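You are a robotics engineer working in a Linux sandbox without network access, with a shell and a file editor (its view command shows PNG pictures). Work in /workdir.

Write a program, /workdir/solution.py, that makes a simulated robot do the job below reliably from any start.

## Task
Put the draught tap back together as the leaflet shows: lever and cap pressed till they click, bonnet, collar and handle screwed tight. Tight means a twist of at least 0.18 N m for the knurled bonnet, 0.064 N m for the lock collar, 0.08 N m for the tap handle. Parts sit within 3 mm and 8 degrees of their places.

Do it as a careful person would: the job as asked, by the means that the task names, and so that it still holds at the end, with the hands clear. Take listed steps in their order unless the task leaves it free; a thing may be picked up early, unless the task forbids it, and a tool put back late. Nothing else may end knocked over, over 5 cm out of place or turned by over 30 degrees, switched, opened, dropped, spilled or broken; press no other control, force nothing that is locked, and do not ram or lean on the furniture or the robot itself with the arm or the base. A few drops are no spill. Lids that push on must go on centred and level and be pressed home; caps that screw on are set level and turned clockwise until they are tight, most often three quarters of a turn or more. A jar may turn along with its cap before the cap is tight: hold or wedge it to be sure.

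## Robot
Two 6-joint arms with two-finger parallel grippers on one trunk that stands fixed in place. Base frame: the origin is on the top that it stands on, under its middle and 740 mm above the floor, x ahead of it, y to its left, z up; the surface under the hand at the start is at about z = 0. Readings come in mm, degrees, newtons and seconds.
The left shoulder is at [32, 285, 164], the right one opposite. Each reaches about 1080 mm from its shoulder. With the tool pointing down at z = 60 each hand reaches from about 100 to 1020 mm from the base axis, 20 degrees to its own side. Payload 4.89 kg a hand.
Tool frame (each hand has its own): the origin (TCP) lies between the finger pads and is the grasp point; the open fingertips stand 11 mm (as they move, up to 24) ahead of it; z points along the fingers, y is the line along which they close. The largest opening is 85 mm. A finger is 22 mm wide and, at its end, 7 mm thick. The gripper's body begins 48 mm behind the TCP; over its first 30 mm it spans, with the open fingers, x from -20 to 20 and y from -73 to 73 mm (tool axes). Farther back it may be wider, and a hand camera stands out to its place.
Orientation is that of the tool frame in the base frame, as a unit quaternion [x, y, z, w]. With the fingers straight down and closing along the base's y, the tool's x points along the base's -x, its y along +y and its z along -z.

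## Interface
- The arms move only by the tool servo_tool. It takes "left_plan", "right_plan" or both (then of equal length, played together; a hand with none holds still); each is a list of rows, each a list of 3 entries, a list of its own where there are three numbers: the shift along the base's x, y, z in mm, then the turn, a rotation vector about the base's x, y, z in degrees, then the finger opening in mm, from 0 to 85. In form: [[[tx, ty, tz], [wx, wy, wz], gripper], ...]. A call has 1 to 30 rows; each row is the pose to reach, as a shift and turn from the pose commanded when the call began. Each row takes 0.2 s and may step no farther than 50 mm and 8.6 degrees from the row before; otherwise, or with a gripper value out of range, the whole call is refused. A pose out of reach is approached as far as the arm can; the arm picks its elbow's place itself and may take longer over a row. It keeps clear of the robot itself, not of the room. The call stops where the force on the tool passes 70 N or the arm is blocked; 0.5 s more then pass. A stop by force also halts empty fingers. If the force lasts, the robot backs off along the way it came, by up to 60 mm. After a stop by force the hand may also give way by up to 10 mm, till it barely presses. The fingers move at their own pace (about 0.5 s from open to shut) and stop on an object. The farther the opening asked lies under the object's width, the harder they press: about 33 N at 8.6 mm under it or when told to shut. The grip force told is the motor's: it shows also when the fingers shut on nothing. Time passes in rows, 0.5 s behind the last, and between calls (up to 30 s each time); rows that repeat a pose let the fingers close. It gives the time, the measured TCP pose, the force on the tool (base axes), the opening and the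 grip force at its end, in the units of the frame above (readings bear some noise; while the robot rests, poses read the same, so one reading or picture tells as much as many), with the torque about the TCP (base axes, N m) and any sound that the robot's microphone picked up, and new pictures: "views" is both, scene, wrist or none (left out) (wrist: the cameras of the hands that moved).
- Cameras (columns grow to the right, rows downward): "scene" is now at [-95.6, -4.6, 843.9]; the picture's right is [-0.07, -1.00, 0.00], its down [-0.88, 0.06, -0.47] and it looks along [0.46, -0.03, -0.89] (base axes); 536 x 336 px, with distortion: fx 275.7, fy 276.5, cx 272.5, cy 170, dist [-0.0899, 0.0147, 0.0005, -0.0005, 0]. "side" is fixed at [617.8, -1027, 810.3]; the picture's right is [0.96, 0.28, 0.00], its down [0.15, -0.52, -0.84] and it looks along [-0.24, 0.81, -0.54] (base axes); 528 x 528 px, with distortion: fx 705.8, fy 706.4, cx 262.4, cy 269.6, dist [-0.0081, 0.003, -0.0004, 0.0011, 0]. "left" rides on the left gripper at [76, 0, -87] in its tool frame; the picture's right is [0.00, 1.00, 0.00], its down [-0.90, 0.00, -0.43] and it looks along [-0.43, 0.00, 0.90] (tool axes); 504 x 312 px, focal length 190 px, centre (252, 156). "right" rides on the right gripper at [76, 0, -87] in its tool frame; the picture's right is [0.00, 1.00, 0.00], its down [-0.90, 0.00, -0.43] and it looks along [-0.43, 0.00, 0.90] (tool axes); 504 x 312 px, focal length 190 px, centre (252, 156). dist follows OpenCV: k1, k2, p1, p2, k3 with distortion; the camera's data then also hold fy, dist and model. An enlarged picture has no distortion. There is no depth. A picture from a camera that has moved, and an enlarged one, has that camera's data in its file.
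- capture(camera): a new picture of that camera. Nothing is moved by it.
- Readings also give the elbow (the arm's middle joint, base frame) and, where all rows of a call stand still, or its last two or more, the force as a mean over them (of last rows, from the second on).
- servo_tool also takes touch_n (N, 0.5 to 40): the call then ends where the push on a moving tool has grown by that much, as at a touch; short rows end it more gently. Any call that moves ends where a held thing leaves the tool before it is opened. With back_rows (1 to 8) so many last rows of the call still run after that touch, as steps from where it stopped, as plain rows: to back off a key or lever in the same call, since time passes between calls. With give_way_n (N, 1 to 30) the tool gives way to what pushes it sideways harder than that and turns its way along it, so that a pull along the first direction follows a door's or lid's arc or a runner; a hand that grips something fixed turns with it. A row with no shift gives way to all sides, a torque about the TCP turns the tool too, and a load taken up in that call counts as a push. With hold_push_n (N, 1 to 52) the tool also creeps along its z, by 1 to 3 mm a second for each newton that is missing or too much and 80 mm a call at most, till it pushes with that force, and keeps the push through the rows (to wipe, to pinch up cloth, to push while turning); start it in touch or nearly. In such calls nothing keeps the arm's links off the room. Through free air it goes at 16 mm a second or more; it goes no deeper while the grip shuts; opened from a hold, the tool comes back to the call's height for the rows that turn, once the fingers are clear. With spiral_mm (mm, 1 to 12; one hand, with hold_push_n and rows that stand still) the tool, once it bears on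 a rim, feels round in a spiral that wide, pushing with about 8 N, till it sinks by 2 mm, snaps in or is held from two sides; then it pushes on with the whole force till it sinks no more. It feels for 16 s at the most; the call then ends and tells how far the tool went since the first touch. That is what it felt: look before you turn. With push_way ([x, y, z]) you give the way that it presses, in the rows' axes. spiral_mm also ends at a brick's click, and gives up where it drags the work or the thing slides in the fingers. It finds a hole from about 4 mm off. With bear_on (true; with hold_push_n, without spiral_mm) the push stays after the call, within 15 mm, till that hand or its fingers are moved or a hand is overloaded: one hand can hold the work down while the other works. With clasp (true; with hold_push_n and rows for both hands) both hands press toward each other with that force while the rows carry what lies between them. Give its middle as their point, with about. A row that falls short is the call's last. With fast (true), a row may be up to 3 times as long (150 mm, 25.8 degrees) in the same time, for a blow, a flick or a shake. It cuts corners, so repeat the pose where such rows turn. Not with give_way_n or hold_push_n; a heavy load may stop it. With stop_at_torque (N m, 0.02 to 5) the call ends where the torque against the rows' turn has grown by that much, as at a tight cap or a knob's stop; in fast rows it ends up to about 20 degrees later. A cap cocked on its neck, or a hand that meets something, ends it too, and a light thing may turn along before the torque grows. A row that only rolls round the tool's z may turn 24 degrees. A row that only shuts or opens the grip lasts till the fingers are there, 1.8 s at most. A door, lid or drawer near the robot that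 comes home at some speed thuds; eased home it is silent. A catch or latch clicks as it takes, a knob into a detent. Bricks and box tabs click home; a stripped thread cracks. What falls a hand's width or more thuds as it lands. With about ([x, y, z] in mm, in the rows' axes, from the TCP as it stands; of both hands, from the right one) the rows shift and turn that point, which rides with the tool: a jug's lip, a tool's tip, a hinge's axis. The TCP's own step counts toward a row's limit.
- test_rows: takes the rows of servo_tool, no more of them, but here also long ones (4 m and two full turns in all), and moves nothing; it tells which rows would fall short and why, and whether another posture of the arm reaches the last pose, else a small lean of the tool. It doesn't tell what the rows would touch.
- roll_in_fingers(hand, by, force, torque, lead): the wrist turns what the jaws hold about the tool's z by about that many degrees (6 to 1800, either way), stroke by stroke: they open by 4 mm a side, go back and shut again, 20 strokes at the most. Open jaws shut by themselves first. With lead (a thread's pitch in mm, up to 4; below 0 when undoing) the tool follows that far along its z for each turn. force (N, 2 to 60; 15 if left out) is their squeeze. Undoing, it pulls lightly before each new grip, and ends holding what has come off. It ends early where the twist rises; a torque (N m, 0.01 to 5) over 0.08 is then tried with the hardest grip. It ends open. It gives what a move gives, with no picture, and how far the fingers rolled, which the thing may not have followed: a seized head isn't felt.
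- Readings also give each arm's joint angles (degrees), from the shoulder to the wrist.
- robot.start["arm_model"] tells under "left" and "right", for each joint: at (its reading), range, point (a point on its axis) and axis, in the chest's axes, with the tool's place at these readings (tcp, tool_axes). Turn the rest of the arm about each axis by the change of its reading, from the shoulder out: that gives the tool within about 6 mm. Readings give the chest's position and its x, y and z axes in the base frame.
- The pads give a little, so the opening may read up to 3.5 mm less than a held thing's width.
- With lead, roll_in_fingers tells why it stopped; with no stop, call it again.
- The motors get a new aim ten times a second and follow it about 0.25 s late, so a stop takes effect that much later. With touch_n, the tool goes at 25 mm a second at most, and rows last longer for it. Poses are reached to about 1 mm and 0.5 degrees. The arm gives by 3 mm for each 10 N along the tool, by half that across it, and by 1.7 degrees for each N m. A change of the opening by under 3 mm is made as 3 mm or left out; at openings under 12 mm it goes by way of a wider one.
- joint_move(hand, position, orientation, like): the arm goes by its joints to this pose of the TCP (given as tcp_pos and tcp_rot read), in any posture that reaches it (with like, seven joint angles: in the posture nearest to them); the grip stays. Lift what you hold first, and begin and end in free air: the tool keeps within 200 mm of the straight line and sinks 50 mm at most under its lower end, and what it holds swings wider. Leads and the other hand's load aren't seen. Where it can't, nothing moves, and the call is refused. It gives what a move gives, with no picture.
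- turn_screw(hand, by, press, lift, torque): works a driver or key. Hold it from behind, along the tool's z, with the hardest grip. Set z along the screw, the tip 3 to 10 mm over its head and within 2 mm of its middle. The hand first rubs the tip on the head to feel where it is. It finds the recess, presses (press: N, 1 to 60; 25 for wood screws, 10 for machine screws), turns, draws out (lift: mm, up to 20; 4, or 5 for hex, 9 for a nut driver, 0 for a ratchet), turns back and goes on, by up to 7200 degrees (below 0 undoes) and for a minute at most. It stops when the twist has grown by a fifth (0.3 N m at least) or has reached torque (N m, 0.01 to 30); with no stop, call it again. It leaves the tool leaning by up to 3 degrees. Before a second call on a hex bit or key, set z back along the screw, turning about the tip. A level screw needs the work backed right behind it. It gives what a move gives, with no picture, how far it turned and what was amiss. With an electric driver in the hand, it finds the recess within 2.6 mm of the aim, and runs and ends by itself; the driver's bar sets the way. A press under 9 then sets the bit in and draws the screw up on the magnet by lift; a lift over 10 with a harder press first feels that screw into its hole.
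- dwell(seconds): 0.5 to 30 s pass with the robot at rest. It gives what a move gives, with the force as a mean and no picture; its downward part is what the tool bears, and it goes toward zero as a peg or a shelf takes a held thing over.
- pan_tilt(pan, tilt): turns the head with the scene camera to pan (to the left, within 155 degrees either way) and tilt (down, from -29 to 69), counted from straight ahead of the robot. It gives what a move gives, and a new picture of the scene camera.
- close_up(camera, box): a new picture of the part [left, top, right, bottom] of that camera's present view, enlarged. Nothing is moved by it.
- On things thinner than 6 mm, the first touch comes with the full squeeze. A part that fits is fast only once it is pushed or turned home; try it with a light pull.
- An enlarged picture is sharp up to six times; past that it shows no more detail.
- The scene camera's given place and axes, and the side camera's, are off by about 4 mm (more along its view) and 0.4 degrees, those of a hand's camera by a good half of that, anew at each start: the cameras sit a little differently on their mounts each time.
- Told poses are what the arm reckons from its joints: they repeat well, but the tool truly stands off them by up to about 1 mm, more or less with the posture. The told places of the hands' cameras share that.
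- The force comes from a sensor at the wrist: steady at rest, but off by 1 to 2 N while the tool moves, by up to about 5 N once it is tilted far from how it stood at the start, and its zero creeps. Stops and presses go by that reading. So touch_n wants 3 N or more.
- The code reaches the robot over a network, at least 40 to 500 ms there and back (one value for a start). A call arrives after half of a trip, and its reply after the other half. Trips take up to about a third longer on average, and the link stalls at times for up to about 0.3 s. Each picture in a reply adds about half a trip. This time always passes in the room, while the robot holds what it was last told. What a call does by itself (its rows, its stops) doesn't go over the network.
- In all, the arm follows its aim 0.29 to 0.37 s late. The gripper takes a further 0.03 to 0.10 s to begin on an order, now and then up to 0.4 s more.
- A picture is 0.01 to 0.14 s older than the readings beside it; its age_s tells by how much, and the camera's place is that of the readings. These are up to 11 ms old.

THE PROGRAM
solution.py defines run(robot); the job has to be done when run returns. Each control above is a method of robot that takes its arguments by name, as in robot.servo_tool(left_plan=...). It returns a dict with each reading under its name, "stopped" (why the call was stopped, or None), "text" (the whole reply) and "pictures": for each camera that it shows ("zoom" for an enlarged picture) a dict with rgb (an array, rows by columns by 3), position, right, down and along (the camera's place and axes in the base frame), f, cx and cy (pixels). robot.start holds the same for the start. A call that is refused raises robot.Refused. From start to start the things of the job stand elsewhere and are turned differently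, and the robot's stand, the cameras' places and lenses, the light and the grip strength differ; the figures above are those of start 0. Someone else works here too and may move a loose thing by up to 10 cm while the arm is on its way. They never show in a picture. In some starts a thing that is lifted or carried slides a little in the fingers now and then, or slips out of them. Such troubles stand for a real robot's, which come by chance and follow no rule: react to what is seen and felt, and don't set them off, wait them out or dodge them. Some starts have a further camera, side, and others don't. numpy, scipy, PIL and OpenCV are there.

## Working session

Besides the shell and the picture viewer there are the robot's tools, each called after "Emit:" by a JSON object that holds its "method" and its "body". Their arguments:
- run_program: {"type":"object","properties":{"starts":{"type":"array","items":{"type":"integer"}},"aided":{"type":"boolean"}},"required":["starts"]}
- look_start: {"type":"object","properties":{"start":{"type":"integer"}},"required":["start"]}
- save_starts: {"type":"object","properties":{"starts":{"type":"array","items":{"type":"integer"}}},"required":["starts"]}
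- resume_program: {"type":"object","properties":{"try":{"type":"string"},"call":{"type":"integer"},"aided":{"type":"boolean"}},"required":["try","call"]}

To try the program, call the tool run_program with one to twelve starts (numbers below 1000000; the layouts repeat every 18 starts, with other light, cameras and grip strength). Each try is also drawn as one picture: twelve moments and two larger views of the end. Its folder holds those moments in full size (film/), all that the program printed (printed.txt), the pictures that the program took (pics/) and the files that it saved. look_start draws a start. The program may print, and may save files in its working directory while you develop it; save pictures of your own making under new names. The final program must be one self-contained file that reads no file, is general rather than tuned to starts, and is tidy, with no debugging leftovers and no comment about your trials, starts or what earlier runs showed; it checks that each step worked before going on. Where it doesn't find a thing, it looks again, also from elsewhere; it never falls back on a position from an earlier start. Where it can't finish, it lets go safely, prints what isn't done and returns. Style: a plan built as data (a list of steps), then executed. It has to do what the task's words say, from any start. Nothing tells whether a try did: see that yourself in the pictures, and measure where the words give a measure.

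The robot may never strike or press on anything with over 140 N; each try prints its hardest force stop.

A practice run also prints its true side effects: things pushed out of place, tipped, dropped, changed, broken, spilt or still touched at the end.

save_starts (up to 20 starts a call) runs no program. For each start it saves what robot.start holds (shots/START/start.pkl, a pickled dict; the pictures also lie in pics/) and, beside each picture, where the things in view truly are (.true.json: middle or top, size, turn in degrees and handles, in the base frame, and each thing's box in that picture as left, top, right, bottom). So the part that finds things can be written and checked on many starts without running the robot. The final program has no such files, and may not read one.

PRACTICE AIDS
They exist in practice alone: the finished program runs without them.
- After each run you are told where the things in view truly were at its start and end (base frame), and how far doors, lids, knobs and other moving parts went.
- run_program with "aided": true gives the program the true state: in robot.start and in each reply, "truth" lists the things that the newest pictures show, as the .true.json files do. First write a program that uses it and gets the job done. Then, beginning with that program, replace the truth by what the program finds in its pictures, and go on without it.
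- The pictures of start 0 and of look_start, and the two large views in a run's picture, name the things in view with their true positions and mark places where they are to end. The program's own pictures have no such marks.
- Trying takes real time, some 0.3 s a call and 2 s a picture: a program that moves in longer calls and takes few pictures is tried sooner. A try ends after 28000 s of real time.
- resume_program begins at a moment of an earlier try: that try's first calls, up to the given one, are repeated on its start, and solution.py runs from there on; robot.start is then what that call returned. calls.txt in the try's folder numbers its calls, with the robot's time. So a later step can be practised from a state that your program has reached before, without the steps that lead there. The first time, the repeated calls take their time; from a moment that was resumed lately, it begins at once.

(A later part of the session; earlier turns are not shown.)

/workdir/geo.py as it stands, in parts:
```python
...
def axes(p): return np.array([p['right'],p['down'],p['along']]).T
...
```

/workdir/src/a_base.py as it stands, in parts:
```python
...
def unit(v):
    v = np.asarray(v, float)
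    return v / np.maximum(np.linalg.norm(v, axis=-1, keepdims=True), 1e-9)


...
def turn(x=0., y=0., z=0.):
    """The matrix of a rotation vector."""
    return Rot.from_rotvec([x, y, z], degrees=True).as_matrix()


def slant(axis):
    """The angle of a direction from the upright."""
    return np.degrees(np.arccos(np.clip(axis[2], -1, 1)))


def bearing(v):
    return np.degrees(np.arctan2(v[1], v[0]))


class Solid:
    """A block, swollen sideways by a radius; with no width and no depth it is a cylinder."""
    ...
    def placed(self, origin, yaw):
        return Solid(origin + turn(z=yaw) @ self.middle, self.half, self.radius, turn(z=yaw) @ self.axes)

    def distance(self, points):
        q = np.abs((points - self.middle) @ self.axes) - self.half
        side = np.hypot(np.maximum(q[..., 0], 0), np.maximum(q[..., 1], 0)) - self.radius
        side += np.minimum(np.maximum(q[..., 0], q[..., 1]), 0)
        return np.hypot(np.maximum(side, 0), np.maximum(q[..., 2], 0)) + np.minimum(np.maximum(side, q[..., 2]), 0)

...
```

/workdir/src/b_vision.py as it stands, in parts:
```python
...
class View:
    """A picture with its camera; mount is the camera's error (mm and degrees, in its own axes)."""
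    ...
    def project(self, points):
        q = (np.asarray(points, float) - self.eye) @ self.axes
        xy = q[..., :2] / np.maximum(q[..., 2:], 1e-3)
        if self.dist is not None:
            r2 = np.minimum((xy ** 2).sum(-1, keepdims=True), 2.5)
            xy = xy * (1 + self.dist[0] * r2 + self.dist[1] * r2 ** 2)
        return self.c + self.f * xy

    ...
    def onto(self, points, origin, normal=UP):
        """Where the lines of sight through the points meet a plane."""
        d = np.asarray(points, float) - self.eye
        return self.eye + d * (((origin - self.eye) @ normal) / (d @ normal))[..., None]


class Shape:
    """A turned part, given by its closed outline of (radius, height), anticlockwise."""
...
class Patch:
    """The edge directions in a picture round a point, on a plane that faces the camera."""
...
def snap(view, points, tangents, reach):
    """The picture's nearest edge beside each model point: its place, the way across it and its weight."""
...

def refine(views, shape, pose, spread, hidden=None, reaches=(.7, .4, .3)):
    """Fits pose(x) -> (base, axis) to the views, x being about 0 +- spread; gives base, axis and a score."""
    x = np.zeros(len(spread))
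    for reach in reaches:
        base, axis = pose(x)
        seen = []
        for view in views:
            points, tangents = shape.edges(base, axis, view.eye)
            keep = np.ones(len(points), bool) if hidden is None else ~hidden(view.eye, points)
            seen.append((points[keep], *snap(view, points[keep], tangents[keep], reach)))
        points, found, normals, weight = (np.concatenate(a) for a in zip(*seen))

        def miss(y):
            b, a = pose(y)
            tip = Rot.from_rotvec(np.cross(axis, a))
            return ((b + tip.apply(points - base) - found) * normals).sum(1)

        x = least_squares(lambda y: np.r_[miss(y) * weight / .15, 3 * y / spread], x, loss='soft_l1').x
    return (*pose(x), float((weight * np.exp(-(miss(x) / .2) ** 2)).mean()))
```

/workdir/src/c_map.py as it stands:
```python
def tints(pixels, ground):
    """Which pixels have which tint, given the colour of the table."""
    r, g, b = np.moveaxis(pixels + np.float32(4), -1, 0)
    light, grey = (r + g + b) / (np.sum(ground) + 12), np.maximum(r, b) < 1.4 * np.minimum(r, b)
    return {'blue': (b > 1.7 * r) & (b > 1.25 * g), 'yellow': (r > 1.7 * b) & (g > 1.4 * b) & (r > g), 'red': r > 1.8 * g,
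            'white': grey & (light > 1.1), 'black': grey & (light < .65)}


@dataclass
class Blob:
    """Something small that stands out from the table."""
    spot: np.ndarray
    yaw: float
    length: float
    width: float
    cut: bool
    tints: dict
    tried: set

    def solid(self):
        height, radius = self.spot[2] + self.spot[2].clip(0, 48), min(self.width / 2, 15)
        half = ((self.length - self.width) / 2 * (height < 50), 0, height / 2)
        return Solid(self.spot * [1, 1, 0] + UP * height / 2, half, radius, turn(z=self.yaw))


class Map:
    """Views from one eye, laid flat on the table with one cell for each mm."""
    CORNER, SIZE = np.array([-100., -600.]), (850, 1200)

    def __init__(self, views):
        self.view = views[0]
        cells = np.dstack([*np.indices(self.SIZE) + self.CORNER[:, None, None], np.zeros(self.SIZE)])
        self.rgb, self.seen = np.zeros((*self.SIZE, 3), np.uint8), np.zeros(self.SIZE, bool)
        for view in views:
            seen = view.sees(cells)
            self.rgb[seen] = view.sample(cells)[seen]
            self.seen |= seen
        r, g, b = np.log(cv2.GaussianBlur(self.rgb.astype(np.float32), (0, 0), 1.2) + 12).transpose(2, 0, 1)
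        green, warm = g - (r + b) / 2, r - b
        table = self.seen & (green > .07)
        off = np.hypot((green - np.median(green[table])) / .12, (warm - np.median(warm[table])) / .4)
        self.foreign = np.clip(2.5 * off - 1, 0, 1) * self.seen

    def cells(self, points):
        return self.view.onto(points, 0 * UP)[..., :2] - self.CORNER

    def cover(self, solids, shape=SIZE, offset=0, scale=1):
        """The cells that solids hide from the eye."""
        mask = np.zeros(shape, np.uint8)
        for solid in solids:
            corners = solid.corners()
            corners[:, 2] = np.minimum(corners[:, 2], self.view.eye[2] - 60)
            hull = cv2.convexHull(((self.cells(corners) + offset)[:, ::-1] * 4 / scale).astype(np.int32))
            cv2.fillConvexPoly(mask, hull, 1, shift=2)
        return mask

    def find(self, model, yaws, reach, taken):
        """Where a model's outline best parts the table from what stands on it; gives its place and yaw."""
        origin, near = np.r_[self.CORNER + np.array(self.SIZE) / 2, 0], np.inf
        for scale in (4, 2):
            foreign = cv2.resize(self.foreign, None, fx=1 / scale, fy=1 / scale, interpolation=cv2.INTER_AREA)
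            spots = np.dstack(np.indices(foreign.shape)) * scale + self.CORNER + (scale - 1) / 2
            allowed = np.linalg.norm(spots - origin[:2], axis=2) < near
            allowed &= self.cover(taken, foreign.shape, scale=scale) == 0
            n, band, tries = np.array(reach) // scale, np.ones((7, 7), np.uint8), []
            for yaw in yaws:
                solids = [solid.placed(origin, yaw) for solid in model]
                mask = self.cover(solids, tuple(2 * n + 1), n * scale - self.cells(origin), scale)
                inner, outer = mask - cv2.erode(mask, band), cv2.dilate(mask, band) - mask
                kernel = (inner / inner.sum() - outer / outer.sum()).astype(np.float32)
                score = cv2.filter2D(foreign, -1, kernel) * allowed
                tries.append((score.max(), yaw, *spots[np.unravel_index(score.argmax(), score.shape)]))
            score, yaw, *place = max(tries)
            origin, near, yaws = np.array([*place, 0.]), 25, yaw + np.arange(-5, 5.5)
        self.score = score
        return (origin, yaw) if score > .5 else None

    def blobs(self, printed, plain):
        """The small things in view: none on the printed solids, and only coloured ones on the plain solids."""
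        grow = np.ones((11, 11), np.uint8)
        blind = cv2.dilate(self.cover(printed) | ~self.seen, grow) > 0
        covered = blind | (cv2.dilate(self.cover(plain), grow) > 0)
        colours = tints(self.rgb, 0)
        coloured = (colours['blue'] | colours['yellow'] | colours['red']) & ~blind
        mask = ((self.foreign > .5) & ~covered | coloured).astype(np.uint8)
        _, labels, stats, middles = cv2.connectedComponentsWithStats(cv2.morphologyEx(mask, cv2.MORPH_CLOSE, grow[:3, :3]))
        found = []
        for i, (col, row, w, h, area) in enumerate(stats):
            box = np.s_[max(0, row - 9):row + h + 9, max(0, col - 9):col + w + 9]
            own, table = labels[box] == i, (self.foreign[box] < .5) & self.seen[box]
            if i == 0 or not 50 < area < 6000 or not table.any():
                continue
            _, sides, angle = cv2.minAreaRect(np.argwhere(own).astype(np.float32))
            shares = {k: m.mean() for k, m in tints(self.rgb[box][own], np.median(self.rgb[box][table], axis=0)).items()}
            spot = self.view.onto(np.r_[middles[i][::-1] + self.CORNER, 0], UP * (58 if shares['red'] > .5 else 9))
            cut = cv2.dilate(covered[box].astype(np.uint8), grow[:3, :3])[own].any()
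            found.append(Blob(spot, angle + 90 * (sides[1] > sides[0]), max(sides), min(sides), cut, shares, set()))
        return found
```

```bash
cd /workdir; ls runs/018_start0 runs/019_start0 runs/018_start0/pics runs/019_start0/pics | tr '\n' ' '; cat runs/018_start0/printed.txt runs/019_start0/printed.txt | grep -v '^[0-9] ' | cut -c1-200 | head -30
```

```text
runs/018_start0: calls.txt film film.png h_handle.png o_handle.png pics printed.txt solution.py  runs/018_start0/pics: 311_zoom.json 311_zoom.png 316_zoom.json 316_zoom.png 321_zoom.json 321_zoom.png 322_zoom.json 322_zoom.png 326_right.json 326_right.png 330_right.json 330_right.png 337_right.json 337_right.png 342_right.json 342_right.png 349_right.json 349_right.png 353_right.json 353_right.png 361_right.json 361_right.png 365_right.json 365_right.png 372_right.json 372_right.png 376_right.json 376_right.png 384_right.json 384_right.png 388_right.json 388_right.png  runs/019_start0: calls.txt film film.png h_cap.png o_cap.png o_handle.png pics printed.txt solution.py  runs/019_start0/pics: 394_right.json 394_right.png 396_right.json 396_right.png 398_right.json 398_right.png 400_right.json 400_right.png 403_right.json 403_right.png 405_right.json 405_right.png 407_right.json 407_right.png 409_right.json 409_right.png 411_right.json 411_right.png 413_right.json 413_right.png 415_right.json 415_right.png 417_right.json 417_right.png 419_right.json 419_right.png 421_right.json 421_right.png 423_right.json 423_right.png 430_zoom.json 430_zoom.png 435_zoom.json 435_zoom.png 442_zoom.json 442_zoom.png 457_zoom.json 457_zoom.png 458_zoom.json 458_zoom.png handle [ 527.49 -261.83   10.  ] 0.2984036438233058
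[10] down t=568.6 p=[ 527.6 -262.3   88.7] F=[-0.1  0.3 -0.1] T=[-0.05, -0.02, 0.04] w=35.8 gf=0.1 []
[11] grip t=570.8 p=[ 527.6 -262.3   89. ] F=[-0.3  0.1 -0.1] T=[0.0, -0.05, 0.03] w=22.7 gf=19.9 []
[12] lift t=573.0 p=[ 527.8 -262.2  100.6] F=[-0.1  0.2 -0.9] T=[-0.03, -0.01, 0.03] w=22.7 gf=19.3 []
in hand [  1.9   -0.81 -81.05] expected [ -0.11   0.47 -79.  ] 0.19942402076544996
[19] handle base [-0.16  0.15 27.2 ] t=584.9 p=[324.9 -30.8 224.7] F=[ 0.1 -0.1  0.3] T=[0.01, -0.06, 0.03] w=22.7 gf=19.3 ["stopped in row 5 (right hand): the force on the tool changed by as much as 
[3]  t=705.9 p=[324.9 -30.4 217.3] F=[ 0.5  1.3 -0.5] T=[0.06, 0.06, 0.02] w=23.0 gf=32.7 []
cap [ 156.55 -165.51   -0.  ] 0.36547364495222046
[45] down t=771.2 p=[ 157.3 -165.3   27.6] F=[-0.2  0.  -0.2] T=[-0.02, -0.01, 0.03] w=35.5 gf=0.1 []
[46] grip t=772.5 p=[ 157.3 -165.3   27.6] F=[-0.1  0.1 -0.1] T=[-0.04, 0.01, 0.03] w=23.7 gf=28.9 []
in hand [  2.06   1.03 -31.26] expected [ -0.75  -0.21 -27.6 ] 0.3724116526985878
[51] cap base [  0.2   -0.13 114.9 ] t=780.9 p=[325.9 -30.4 261. ] F=[-0.9  0.2  0.4] T=[-0.04, -0.02, 0.06] w=23.7 gf=28.9 ["stopped in row 6 (right hand): the force on the tool changed by as much as
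[  0.    -0.13 114.7 ] [-1.  -0.3  3.1] []
[ -0.4   -0.23 114.3 ] [-2.1 -0.6  4.6] []
[ -0.7   -0.23 110.  ] [-3.2 -1.2  0.8] []
[ -0.8   -0.33 109.1 ] [-3.1 -0.3  2.9] []
[ -0.7   -0.03 109.1 ] [-3.6 -2.1  4.3] []
[ -0.7   -0.13 108.9 ] [-4.  -1.3  8.6] []
[ -1.2   -0.53 108.2 ] [-5.8 -1.7  9.3] ['heard: snap']
[ -1.2   -0.53 108.2 ] [-5.1 -2.2 14. ] []
[ -1.2   -0.53 108.2 ] [-5.4 -1.9 16.1] []
[ -1.1   -0.33 108.1 ] [-6.4 -3.2 20.7] []
```

```bash
cd /workdir; python - <<'E'
s=open('src/b_vision.py').read()
i=s.index('def refine(')
s=s[:i]+'''@dataclass
class Pose:
    """A turned part's place: the middle of its base, and its axis from there."""
    base: np.ndarray
    axis: np.ndarray
    score: float = 0.

    def at(self, height):
        return self.base + height * self.axis

    def out_of(self, pos, rot):
        return Pose(pos + rot @ self.base, rot @ self.axis, self.score)

    def into(self, pos, rot):
        return Pose((self.base - pos) @ rot, self.axis @ rot, self.score)


def match(view, shape, poses, reach):
    """Slides each pose across the view to where it fits best; gives them back, best first."""
    middle = (shape.low + shape.height) / 2
    half = reach + np.hypot(shape.radius, shape.height - middle) + 3
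    patch, found = Patch(view, poses[0].at(middle), half, max(.12, half / 130)), []
    for pose in poses:
        anchor = pose.at(middle)
        score, seen = patch.match(*shape.edges(pose.base, pose.axis, view.eye), anchor, reach)
        found.append(Pose(pose.base + view.onto(seen, anchor) - anchor, pose.axis, score + pose.score))
    return sorted(found, key=lambda pose: -pose.score)


def refine(views, shape, pose, spread, frame=np.eye(3)):
    """Fits a pose to the views' edges; spread tells how far it may shift along and turn about the frame's axes."""
    middle, x = (shape.low + shape.height) / 2, np.zeros(6)

    def changed(y):
        axis = turn(*frame @ y[3:]) @ pose.axis
        return pose.at(middle) + frame @ y[:3] - middle * axis, axis

    for reach in (.8, .5, .3):
        base, axis = changed(x)
        edges = [shape.edges(base, axis, view.eye) for view in views]
        seen = [(points, *snap(view, points, tangents, reach)) for view, (points, tangents) in zip(views, edges)]
        points, found, normals, weight = (np.concatenate(a) for a in zip(*seen))

        def miss(y):
            b, a = changed(y)
            return ((b + Rot.from_rotvec(np.cross(axis, a)).apply(points - base) - found) * normals).sum(1)

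        x = least_squares(lambda y: np.r_[miss(y) * weight / .15, 3 * y / spread], x, loss='soft_l1').x
    return Pose(*changed(x), float((weight * np.exp(-(miss(x) / .2) ** 2)).mean()))


def meeting(eyes, points):
    """The point nearest to the lines of sight from the eyes through the points."""
    sideways = [np.eye(3) - np.outer(d, d) for d in unit(np.subtract(points, eyes))]
    return np.linalg.solve(sum(sideways), sum(m @ eye for m, eye in zip(sideways, eyes)))


'''
open('src/b_vision.py','w').write(s)
E
cat > src/d_things.py <<'E'
# ---------------------------------------------------------------- the things

@dataclass
class Part:
    name: str
    shape: Shape
    tint: str           # '' for chrome
    looks: tuple        # length and width from afar
    width: float        # between the fingers
    bite: float         # how far from its base the fingertips take it
    rest: float         # its base over the neck's rim when it has been set on
    home: float         # the same when it is home
    tight: float = 0.   # the twist that counts as tight
    lies: float = 90.   # the slant of its axis when it lies on its side
    stands: bool = True

    @property
    def middle(self):
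        return self.shape.height / 2

    def lowest(self, axis):
        """The height of its lowest point over its base."""
        r, h = self.shape.p.T
        return (h * axis[2] - r * np.hypot(*axis[:2])).min()

    def resting(self, spot, lean, yaw=0.):
        """Its pose when it rests on a spot with its axis at this slant."""
        axis = turn(z=yaw) @ turn(y=lean) @ UP
        return Pose(spot - self.middle * axis * [1, 1, 0] - self.lowest(axis) * UP, axis)

    def balls(self, pose):
        """Balls (x, y, z, radius) that stand for it."""
        heights = np.linspace(4, self.shape.height - 4, int(self.shape.height / 12) + 1)
        return np.array([[*pose.at(h), self.shape.radius] for h in heights])


BALL = [(7.5 * np.cos(a), 11.6 + 7.5 * np.sin(a)) for a in np.radians(np.linspace(-54, 41, 7))]
NECK = Shape([(0, -22), (12, -22), (12, -.8), (11.4, 0), (10.05, 0), (9.2, -1.5), (9.2, -20), (0, -20)], faint=[1, 2])
SEAT = Part('ball seat', Shape([(4.9, 0), (8.65, 0), (8.65, 9), (7.5, 9), (4.9, 6.2)]),
            'white', (21, 19), width=17, bite=4, rest=-4, home=-20)
LEVER = Part('ball lever', Shape([(0, 0), (3.3, 0), (4.4, 1.2), *BALL, (4.4, 16.6), (4.4, 30.2), (4.1, 37.6), (3.1, 39),
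                                  (3.1, 46.5), (2.3, 48), (0, 48)]),
             '', (48, 11), width=8.6, bite=36.3, rest=-13.5, home=-20, lies=97, stands=False)
CUP = Part('bearing cup', Shape([(4.8, 0), (8.6, 0), (8.6, 8.2), (7.8, 9), (5.7, 9), (4.8, 8.1)]),
           'blue', (22, 20), width=17, bite=4.5, rest=-3, home=-3)
BONNET = Part('bonnet', Shape([(12.2, 0), (15, 0), (15, 12), (14, 15), (8.5, 17.7), (5.7, 18), (5.7, 14.5), (12.2, 14.5)]),
              '', (29, 28), width=30, bite=2, rest=-2.5, home=-9.4, tight=.18)
COLLAR = Part('lock collar', Shape([(4.7, 0), (9.2, 0), (10, .8), (10, 8.2), (9.2, 9), (5.5, 9), (4.7, 8.2)]),
              'yellow', (24, 22), width=20, bite=2, rest=16.8, home=10.9, tight=.064)
HANDLE = Part('handle', Shape([(0, 0), (8.5, 0), (8.5, 10), (8.3, 18), (11, 55), (12, 80), (11.6, 87), (5, 87), (5, 94.5),
                               (3.8, 96), (0, 96)]),
              'red', (80, 30), width=23, bite=55, rest=27.2, home=19.5, tight=.08, lies=87.5)
CAP = Part('cap', Shape([(0, 0), (12, 0), (12, 15), (7, 19), (0, 19)]),
           'black', (23, 21), width=24, bite=4, rest=115, home=108.2)

RIM, PITCH = 118.5, 1.5
TAP = [Solid((23.5, 0, 4), (52.5, 54, 4)), Solid((49.5, 0, 55), (4, 29, 55)), Solid((10, 0, 87), (35, 15, 15)),
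       Solid((-34, 0, 75), (4, 0, 22), 7), Solid((0, 0, RIM - 10), (0, 0, 10), 12)]
BOARD = [Solid((0, 0, 5), (70, 35, 5)), Solid((-35, 0, 18), (0, 0, 9), 12), Solid((35, 0, 18), (0, 0, 9), 12)]
LEAFLET = [Solid((96, 0, 133), (166, 212, 5), axes=turn(y=-54))]
MAST = [Solid((0, 0, 50), (0, 0, 50), 50), Solid((-5, 0, 120), (65, 26, 18)), Solid((-25, 0, 270), (0, 0, 150), 20, turn(y=-8))]
FIXTURES = {'leaflet': (LEAFLET, range(-44, 45, 4), (90, 240)), 'tap': (TAP, range(0, 360, 10), (130, 130)),
            'board': (BOARD, range(0, 180, 6), (130, 130))}


class Room:
    """What is known to stand on the table."""

    def __init__(self):
        self.places, self.blobs, self.stack = {}, [], []

    def fixture(self, *names):
        return [solid.placed(*self.places[name]) for name in names if name in self.places for solid in FIXTURES[name][0]]

    def solids(self, but=None):
        """Everything that could be in the way, except the small thing at one spot."""
        blobs = [blob.solid() for blob in self.blobs if but is None or not blob.at(but)]
        return MAST + self.fixture(*FIXTURES) + self.stack + blobs

    def floor(self, spot):
        """The spot of the table, the board or the tap's plate that is under a point."""
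        spot = spot * [1, 1, 0]
        plates = [self.fixture(name)[0] for name in ('tap', 'board') if name in self.places]
        return spot + UP * max([2 * plate.half[2] for plate in plates if plate.distance(spot + UP) < 0], default=0)

    def in_sight(self, eye, point, solids):
        line = point + np.outer(np.arange(14, np.linalg.norm(eye - point), 6), unit(eye - point))
        return min(solid.distance(line).min() for solid in solids) > 9

    def take_in(self, chart):
        """Adds the fixtures that a map shows for the first time, and renews the small things that it covers."""
        for name, (model, yaws, reach) in FIXTURES.items():
            place = name not in self.places and chart.find(model, yaws, reach, MAST + self.fixture(*FIXTURES))
            if place:
                self.places[name] = place
        printed, plain = MAST + self.fixture('leaflet') + self.stack, self.fixture('tap', 'board')
        fresh = chart.blobs(printed, plain)
        self.blobs = fresh + [old for old in self.blobs
                              if not chart.bare(old.spot) and not any(new.at(old.spot) for new in fresh)]

    def shift(self, by):
        self.places = {name: (origin + by, yaw) for name, (origin, yaw) in self.places.items()}
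        for blob in self.blobs:
            blob.spot = blob.spot + by


E
python - <<'E'
s=open('/workdir/src/c_map.py').read()
i=s.index('    def solid(self):'); j=s.index('class Map:')
s=s[:i]+'''    def at(self, point):
        return np.hypot(*(point - self.spot)[:2]) < 10 + min(self.length, 50) / 2

    def solid(self):
        if self.tints['red'] > .5:
            return Solid(self.spot * [1, 1, 0] + 53 * UP, (0, 0, 53), 15)
        half = ((self.length - self.width) / 2, 0, 9)
        return Solid(self.spot * [1, 1, 0] + 9 * UP, half, self.width / 2, turn(z=self.yaw))

    def likeness(self, part):
        t = self.tints
        chrome = 1 - t['blue'] - t['yellow'] - t['red'] - 5 * max(0, t['white'] - .55, t['black'] - .6)
        off = (np.array([self.length, self.width]) - part.looks) / (.3 * np.array(part.looks) + 3)
        off = np.maximum(off, 0) if self.cut else off
        return t.get(part.tint, chrome) / (1 + off @ off) * (.5 if self.cut and self.length < .7 * part.looks[0] else 1)


'''+s[j:]
s=s.replace('''    def cover(self, solids''','''    def bare(self, point):
        """Whether the bare table shows all round a point."""
        row, col = np.maximum(self.cells(point).astype(int), 12)
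        box = np.s_[row - 12:row + 12, col - 12:col + 12]
        return self.seen[box].sum() == 24 * 24 and self.foreign[box].mean() < .05

    def cover(self, solids''')
s=s.replace("        self.score = score\n","").replace("(58 if","(64 if").replace("if i == 0 or not 50 < area < 6000 or not table.any():","if i == 0 or not 50 < area < 5000 or not table.any():")
s=s.replace('''            found.append(Blob(spot, angle + 90 * (sides[1] > sides[0]), max(sides), min(sides), cut, shares, set()))
''','''            if max(sides) < (200 if shares['red'] > .5 else 80):
                found.append(Blob(spot, angle + 90 * (sides[1] > sides[0]), max(sides), min(sides), cut, shares, set()))
''')
open('/workdir/src/c_map.py','w').write(s)
E
cat > src/e_hand.py <<'E'
# ---------------------------------------------------------------- the hands

class Mishap(Exception):
    """A step did not come off."""


def aim(yaw, pitch=0.):
    """The tool pointing down; a pitch over 0 leans it so that its camera rises."""
    return turn(z=yaw) @ turn(y=pitch) @ np.diag([-1., 1., -1.])


def fingertip(opening):
    """How far the fingertips stand ahead of the TCP."""
    return np.interp(opening, [17, 30, 40, 85], [24, 23.2, 22.3, 10.6])


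def hand_balls(opening):
    """Balls (x, y, z, radius) that stand for the hand in its own frame; the farther back, the more they have to spare."""
    y, tip = opening / 2, fingertip(min(opening, 40))
    finger = [(x, y + 3.5, tip - z, 3.5) for x in (-7.5, 0, 7.5) for z in (3.5, 9, 16, 24, 32)]
    finger += [(x, y + 7, tip - z, 6.5) for x in (-3, 3) for z in (12, 20, 28)]
    finger += [(x, y + out, tip - z, r) for x in (-6, 6) for out, z, r in ((9, 48, 14), (21, 53, 14), (27, 72, 16))]
    finger += [(0, 52, -70, 23), (0, 22, -72, 25)]
    body = [(0, 0, -125, 46), (0, 0, -165, 48), (0, 0, -200, 55), (-42, 0, -99, 26), (80, 0, -98, 28)]
    return np.array([(x, side * y, z, r) for x, y, z, r in finger for side in (1, -1)] + body, float)


class Hand:
    FLANGE, KNUCKLE, OFFSET, UPPER, FORE = 242, 100, 134, 425, 392

    def __init__(self, robot, name, room):
        self.robot, self.name, self.room, self.reply = robot, name, room, robot.start
        self.side = 1 if name == 'left' else -1
        self.shoulder = np.add(robot.start['arm_model'][name]['point'][0], robot.start['chest position'])
        self.pos, self.rot = self.start = self.measured()
        self.lens = robot.start['pictures'][name]
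        self.camera = (self.lens['position'] - self.pos) @ self.rot
        self.opening, self.mount, self.neck = min(self.read('width'), 85), np.zeros(6), None
        self.part = self.held = None

    def read(self, what):
        return np.array(self.reply[f'{self.name}_{what}'], float)

    def measured(self):
        return self.read('tcp_pos'), Rot.from_quat(self.read('tcp_rot')).as_matrix()

    def heading(self, pos, rot):
        """The bearing of the arm's plane."""
        r = pos - self.FLANGE * rot[..., 2] - self.shoulder
        aside = np.arcsin(self.OFFSET / np.maximum(np.hypot(r[..., 0], r[..., 1]), self.OFFSET))
        return np.degrees(np.arctan2(r[..., 1], r[..., 0]) + self.side * aside)

    def yaw(self, pos, rot):
        """The tool's yaw, counted the way round that the wrist can turn."""
        heading = self.heading(pos, rot)
        return heading + (bearing(rot[:, 1]) - 90 - heading + 180) % 360 - 180

    def clearance(self, poses, opening, solids, load=None):
        """The free room round the arm, the hand and its load at each pose; far below 0 where it is out of reach."""
        pos, rot = (np.array(a) for a in zip(*poses))
        heading = np.radians(self.heading(pos, rot))
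        out = np.c_[np.cos(heading), np.sin(heading), 0 * heading]
        left = np.cross(UP, out)
        link = np.cross(rot[..., 2], left)
        wrist = pos - self.FLANGE * rot[..., 2]
        knuckle = wrist - self.KNUCKLE * unit(link)
        cuff = knuckle + self.side * self.OFFSET * left
        span = np.linalg.norm(cuff - self.shoulder, axis=1)
        ahead = unit(cuff - self.shoulder)
        along = (span ** 2 + self.UPPER ** 2 - self.FORE ** 2) / (2 * span)
        elbow = self.shoulder + ahead * along[:, None]
        elbow += np.cross(ahead, left) * np.sqrt(np.maximum(self.UPPER ** 2 - along ** 2, 0))[:, None]
        arm = np.stack([wrist, knuckle, (knuckle + cuff) / 2, cuff, .75 * cuff + .25 * elbow, (cuff + elbow) / 2], 1)
        own = hand_balls(opening)
        balls = np.concatenate([pos[:, None] + own[:, :3] @ rot.transpose(0, 2, 1), arm], 1)
        radii = np.r_[own[:, 3], [72] * 4, 60, 60]
        room = (balls[..., 2] - radii)[:, radii > 7].min(1) + 6
        if load is not None:
            balls = np.concatenate([balls, pos[:, None] + load[:, :3] @ rot.transpose(0, 2, 1)], 1)
            radii = np.r_[radii, load[:, 3]]
        for solid in solids:
            room = np.minimum(room, (solid.distance(balls) - radii).min(1))
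        reached = (span > 140) & (span < self.UPPER + self.FORE - 12) & (((wrist - self.shoulder) * out).sum(1) > 60)
        reached &= (np.linalg.norm(link, axis=1) > .5) & ((rot[..., 0] * unit(link)).sum(1) < np.cos(np.radians(12)))
        return np.where(reached, room, -99)

    def rows(self, poses):
        rows, last = [], np.zeros(3)
        for pos, rot in poses:
            w = Rot.from_matrix(rot @ self.rot.T).as_rotvec(degrees=True)
            last = min((w, w - 360 * unit(w)), key=lambda v: np.linalg.norm(v - last))
            rows.append([(pos - self.pos).tolist(), last.tolist(), float(self.opening)])
        return {f'{self.name}_plan': rows}

    def play(self, poses, **how):
        """Moves through poses, one to a row; tells whether the move was stopped."""
        self.reply = self.robot.servo_tool(**self.rows(poses), **how)
        self.pos, self.rot = poses[-1]
        stopped = bool(self.reply['stopped'])
        if stopped or 'hold_push_n' in how or np.linalg.norm(self.read('tcp_pos') - self.pos) > 3:
            self.pos, self.rot = self.measured()
        if self.part and self.read('width') < self.part.width / 2:
            self.part = self.held = None
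            raise Mishap('it slipped out of the fingers')
        return stopped

    def steps(self, poses, stride):
        """The way through poses in rows that are short enough."""
        rows = []
        for (p0, r0), (p1, r1) in zip([(self.pos, self.rot), *poses], poses):
            w = Rot.from_matrix(r1 @ r0.T).as_rotvec(degrees=True)
            n = int(max(np.linalg.norm(p1 - p0) / stride, np.linalg.norm(w) / 8.2)) + 1
            rows += [(p0 + (p1 - p0) * t, turn(*w * t) @ r0) for t in np.arange(1, n + 1) / n]
        return rows

    def go(self, poses, stride=45, **how):
        """Follows a way and lets the arm settle at its end; tells whether it was stopped."""
        rows = self.steps(poses, stride)
        rows += rows[-1:]
        chunks = np.array_split(np.arange(len(rows)), (len(rows) + 19) // 20)
        return any(self.play([rows[i] for i in chunk], **how) for chunk in chunks)

    def shift(self, by, stride=45, **how):
        return self.go([(self.pos + by, self.rot)], stride, **how)

    def fingers(self, opening):
        self.opening = opening
        self.play([(self.pos, self.rot)])

    def arc(self, pos, rot, height):
        """Poses from over the tool to over a goal, swinging round the arm's base at one height."""
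        ends = [(self.pos, self.rot), (pos, rot)]
        polar = np.array([(np.hypot(*(p - self.shoulder)[:2]), bearing(p - self.shoulder), self.yaw(p, r)) for p, r in ends])
        first, last = (turn(z=-yaw) @ r for (_, r), yaw in zip(ends, polar[:, 2]))
        lean = Rot.from_matrix(last @ first.T).as_rotvec(degrees=True)
        n = int(max(np.hypot(*(pos - self.pos)[:2]) / 38, (abs(polar[1, 2] - polar[0, 2]) + np.linalg.norm(lean)) / 8)) + 1
        poses = []
        for t in np.linspace(0, 1, n + 1):
            far, swing, yaw = polar[0] + t * (polar[1] - polar[0])
            poses.append((self.shoulder * [1, 1, 0] + turn(z=swing) @ [far, 0, height], turn(z=yaw) @ turn(*lean * t) @ first))
        return poses

    def route(self, pos, rot, but=None, then=()):
        """The lowest clear way to a pose, straight up, across and straight down; None if there is none."""
        load = self.part.balls(self.held) if self.part else None
        opening, solids, refusals = self.part.width if self.part else self.opening, self.room.solids(but), 0
        for height in np.arange(max(self.pos[2], pos[2]), 460, 25):
            arc = self.arc(pos, rot, height)
            room = self.clearance(arc, opening, solids, load)
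            if room.min() > max(3, min(14, room[0] - 2, room[-1] - 2)):
                check = [*arc[:-1:len(arc) // 12 + 1], arc[-1], (pos, rot), *then]
                if 'fall short' not in self.robot.test_rows(**self.rows(check))['text']:
                    return [*arc, (pos, rot)]
                refusals += 1
                if refusals == 2:
                    return None
        return None

    def follow(self, route):
        if self.go(route) or np.linalg.norm(self.read('tcp_pos') - route[-1][0]) > 3:
            raise Mishap(f'the {self.name} arm was held up on its way')
        self.pos = self.pos + .3 * (self.read('tcp_pos') - self.pos)

    def park(self):
        pos, rot = self.shoulder * [1, 1, 0] + [390, -20 * self.side, 400], aim(0)
        if np.linalg.norm(self.pos - pos) > 20:
            self.follow(self.route(pos, rot) or [*self.arc(pos, rot, 420), (pos, rot)])

    def look(self, point, half):
        """An enlarged picture of what is within half of a point."""
        whole = View(self.lens, self.mount)
        around = (point + half * np.vstack([self.rot.T, -self.rot.T]) - self.pos) @ self.rot
        uv = whole.project(self.start[0] + around @ self.start[1].T)
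        size = np.array(whole.rgb.shape[1::-1])
        span = size * np.clip((np.ptp(uv, axis=0) / size).max(), 1 / 6, 1)
        corner = np.clip((uv.min(0) + uv.max(0) - span) / 2, 0, size - span)
        box = [int(v) for v in np.round([*corner, *corner + span])]
        return View(self.robot.close_up(camera=self.name, box=box)['pictures']['zoom'], self.mount)


E
```

```text
(no output)
```

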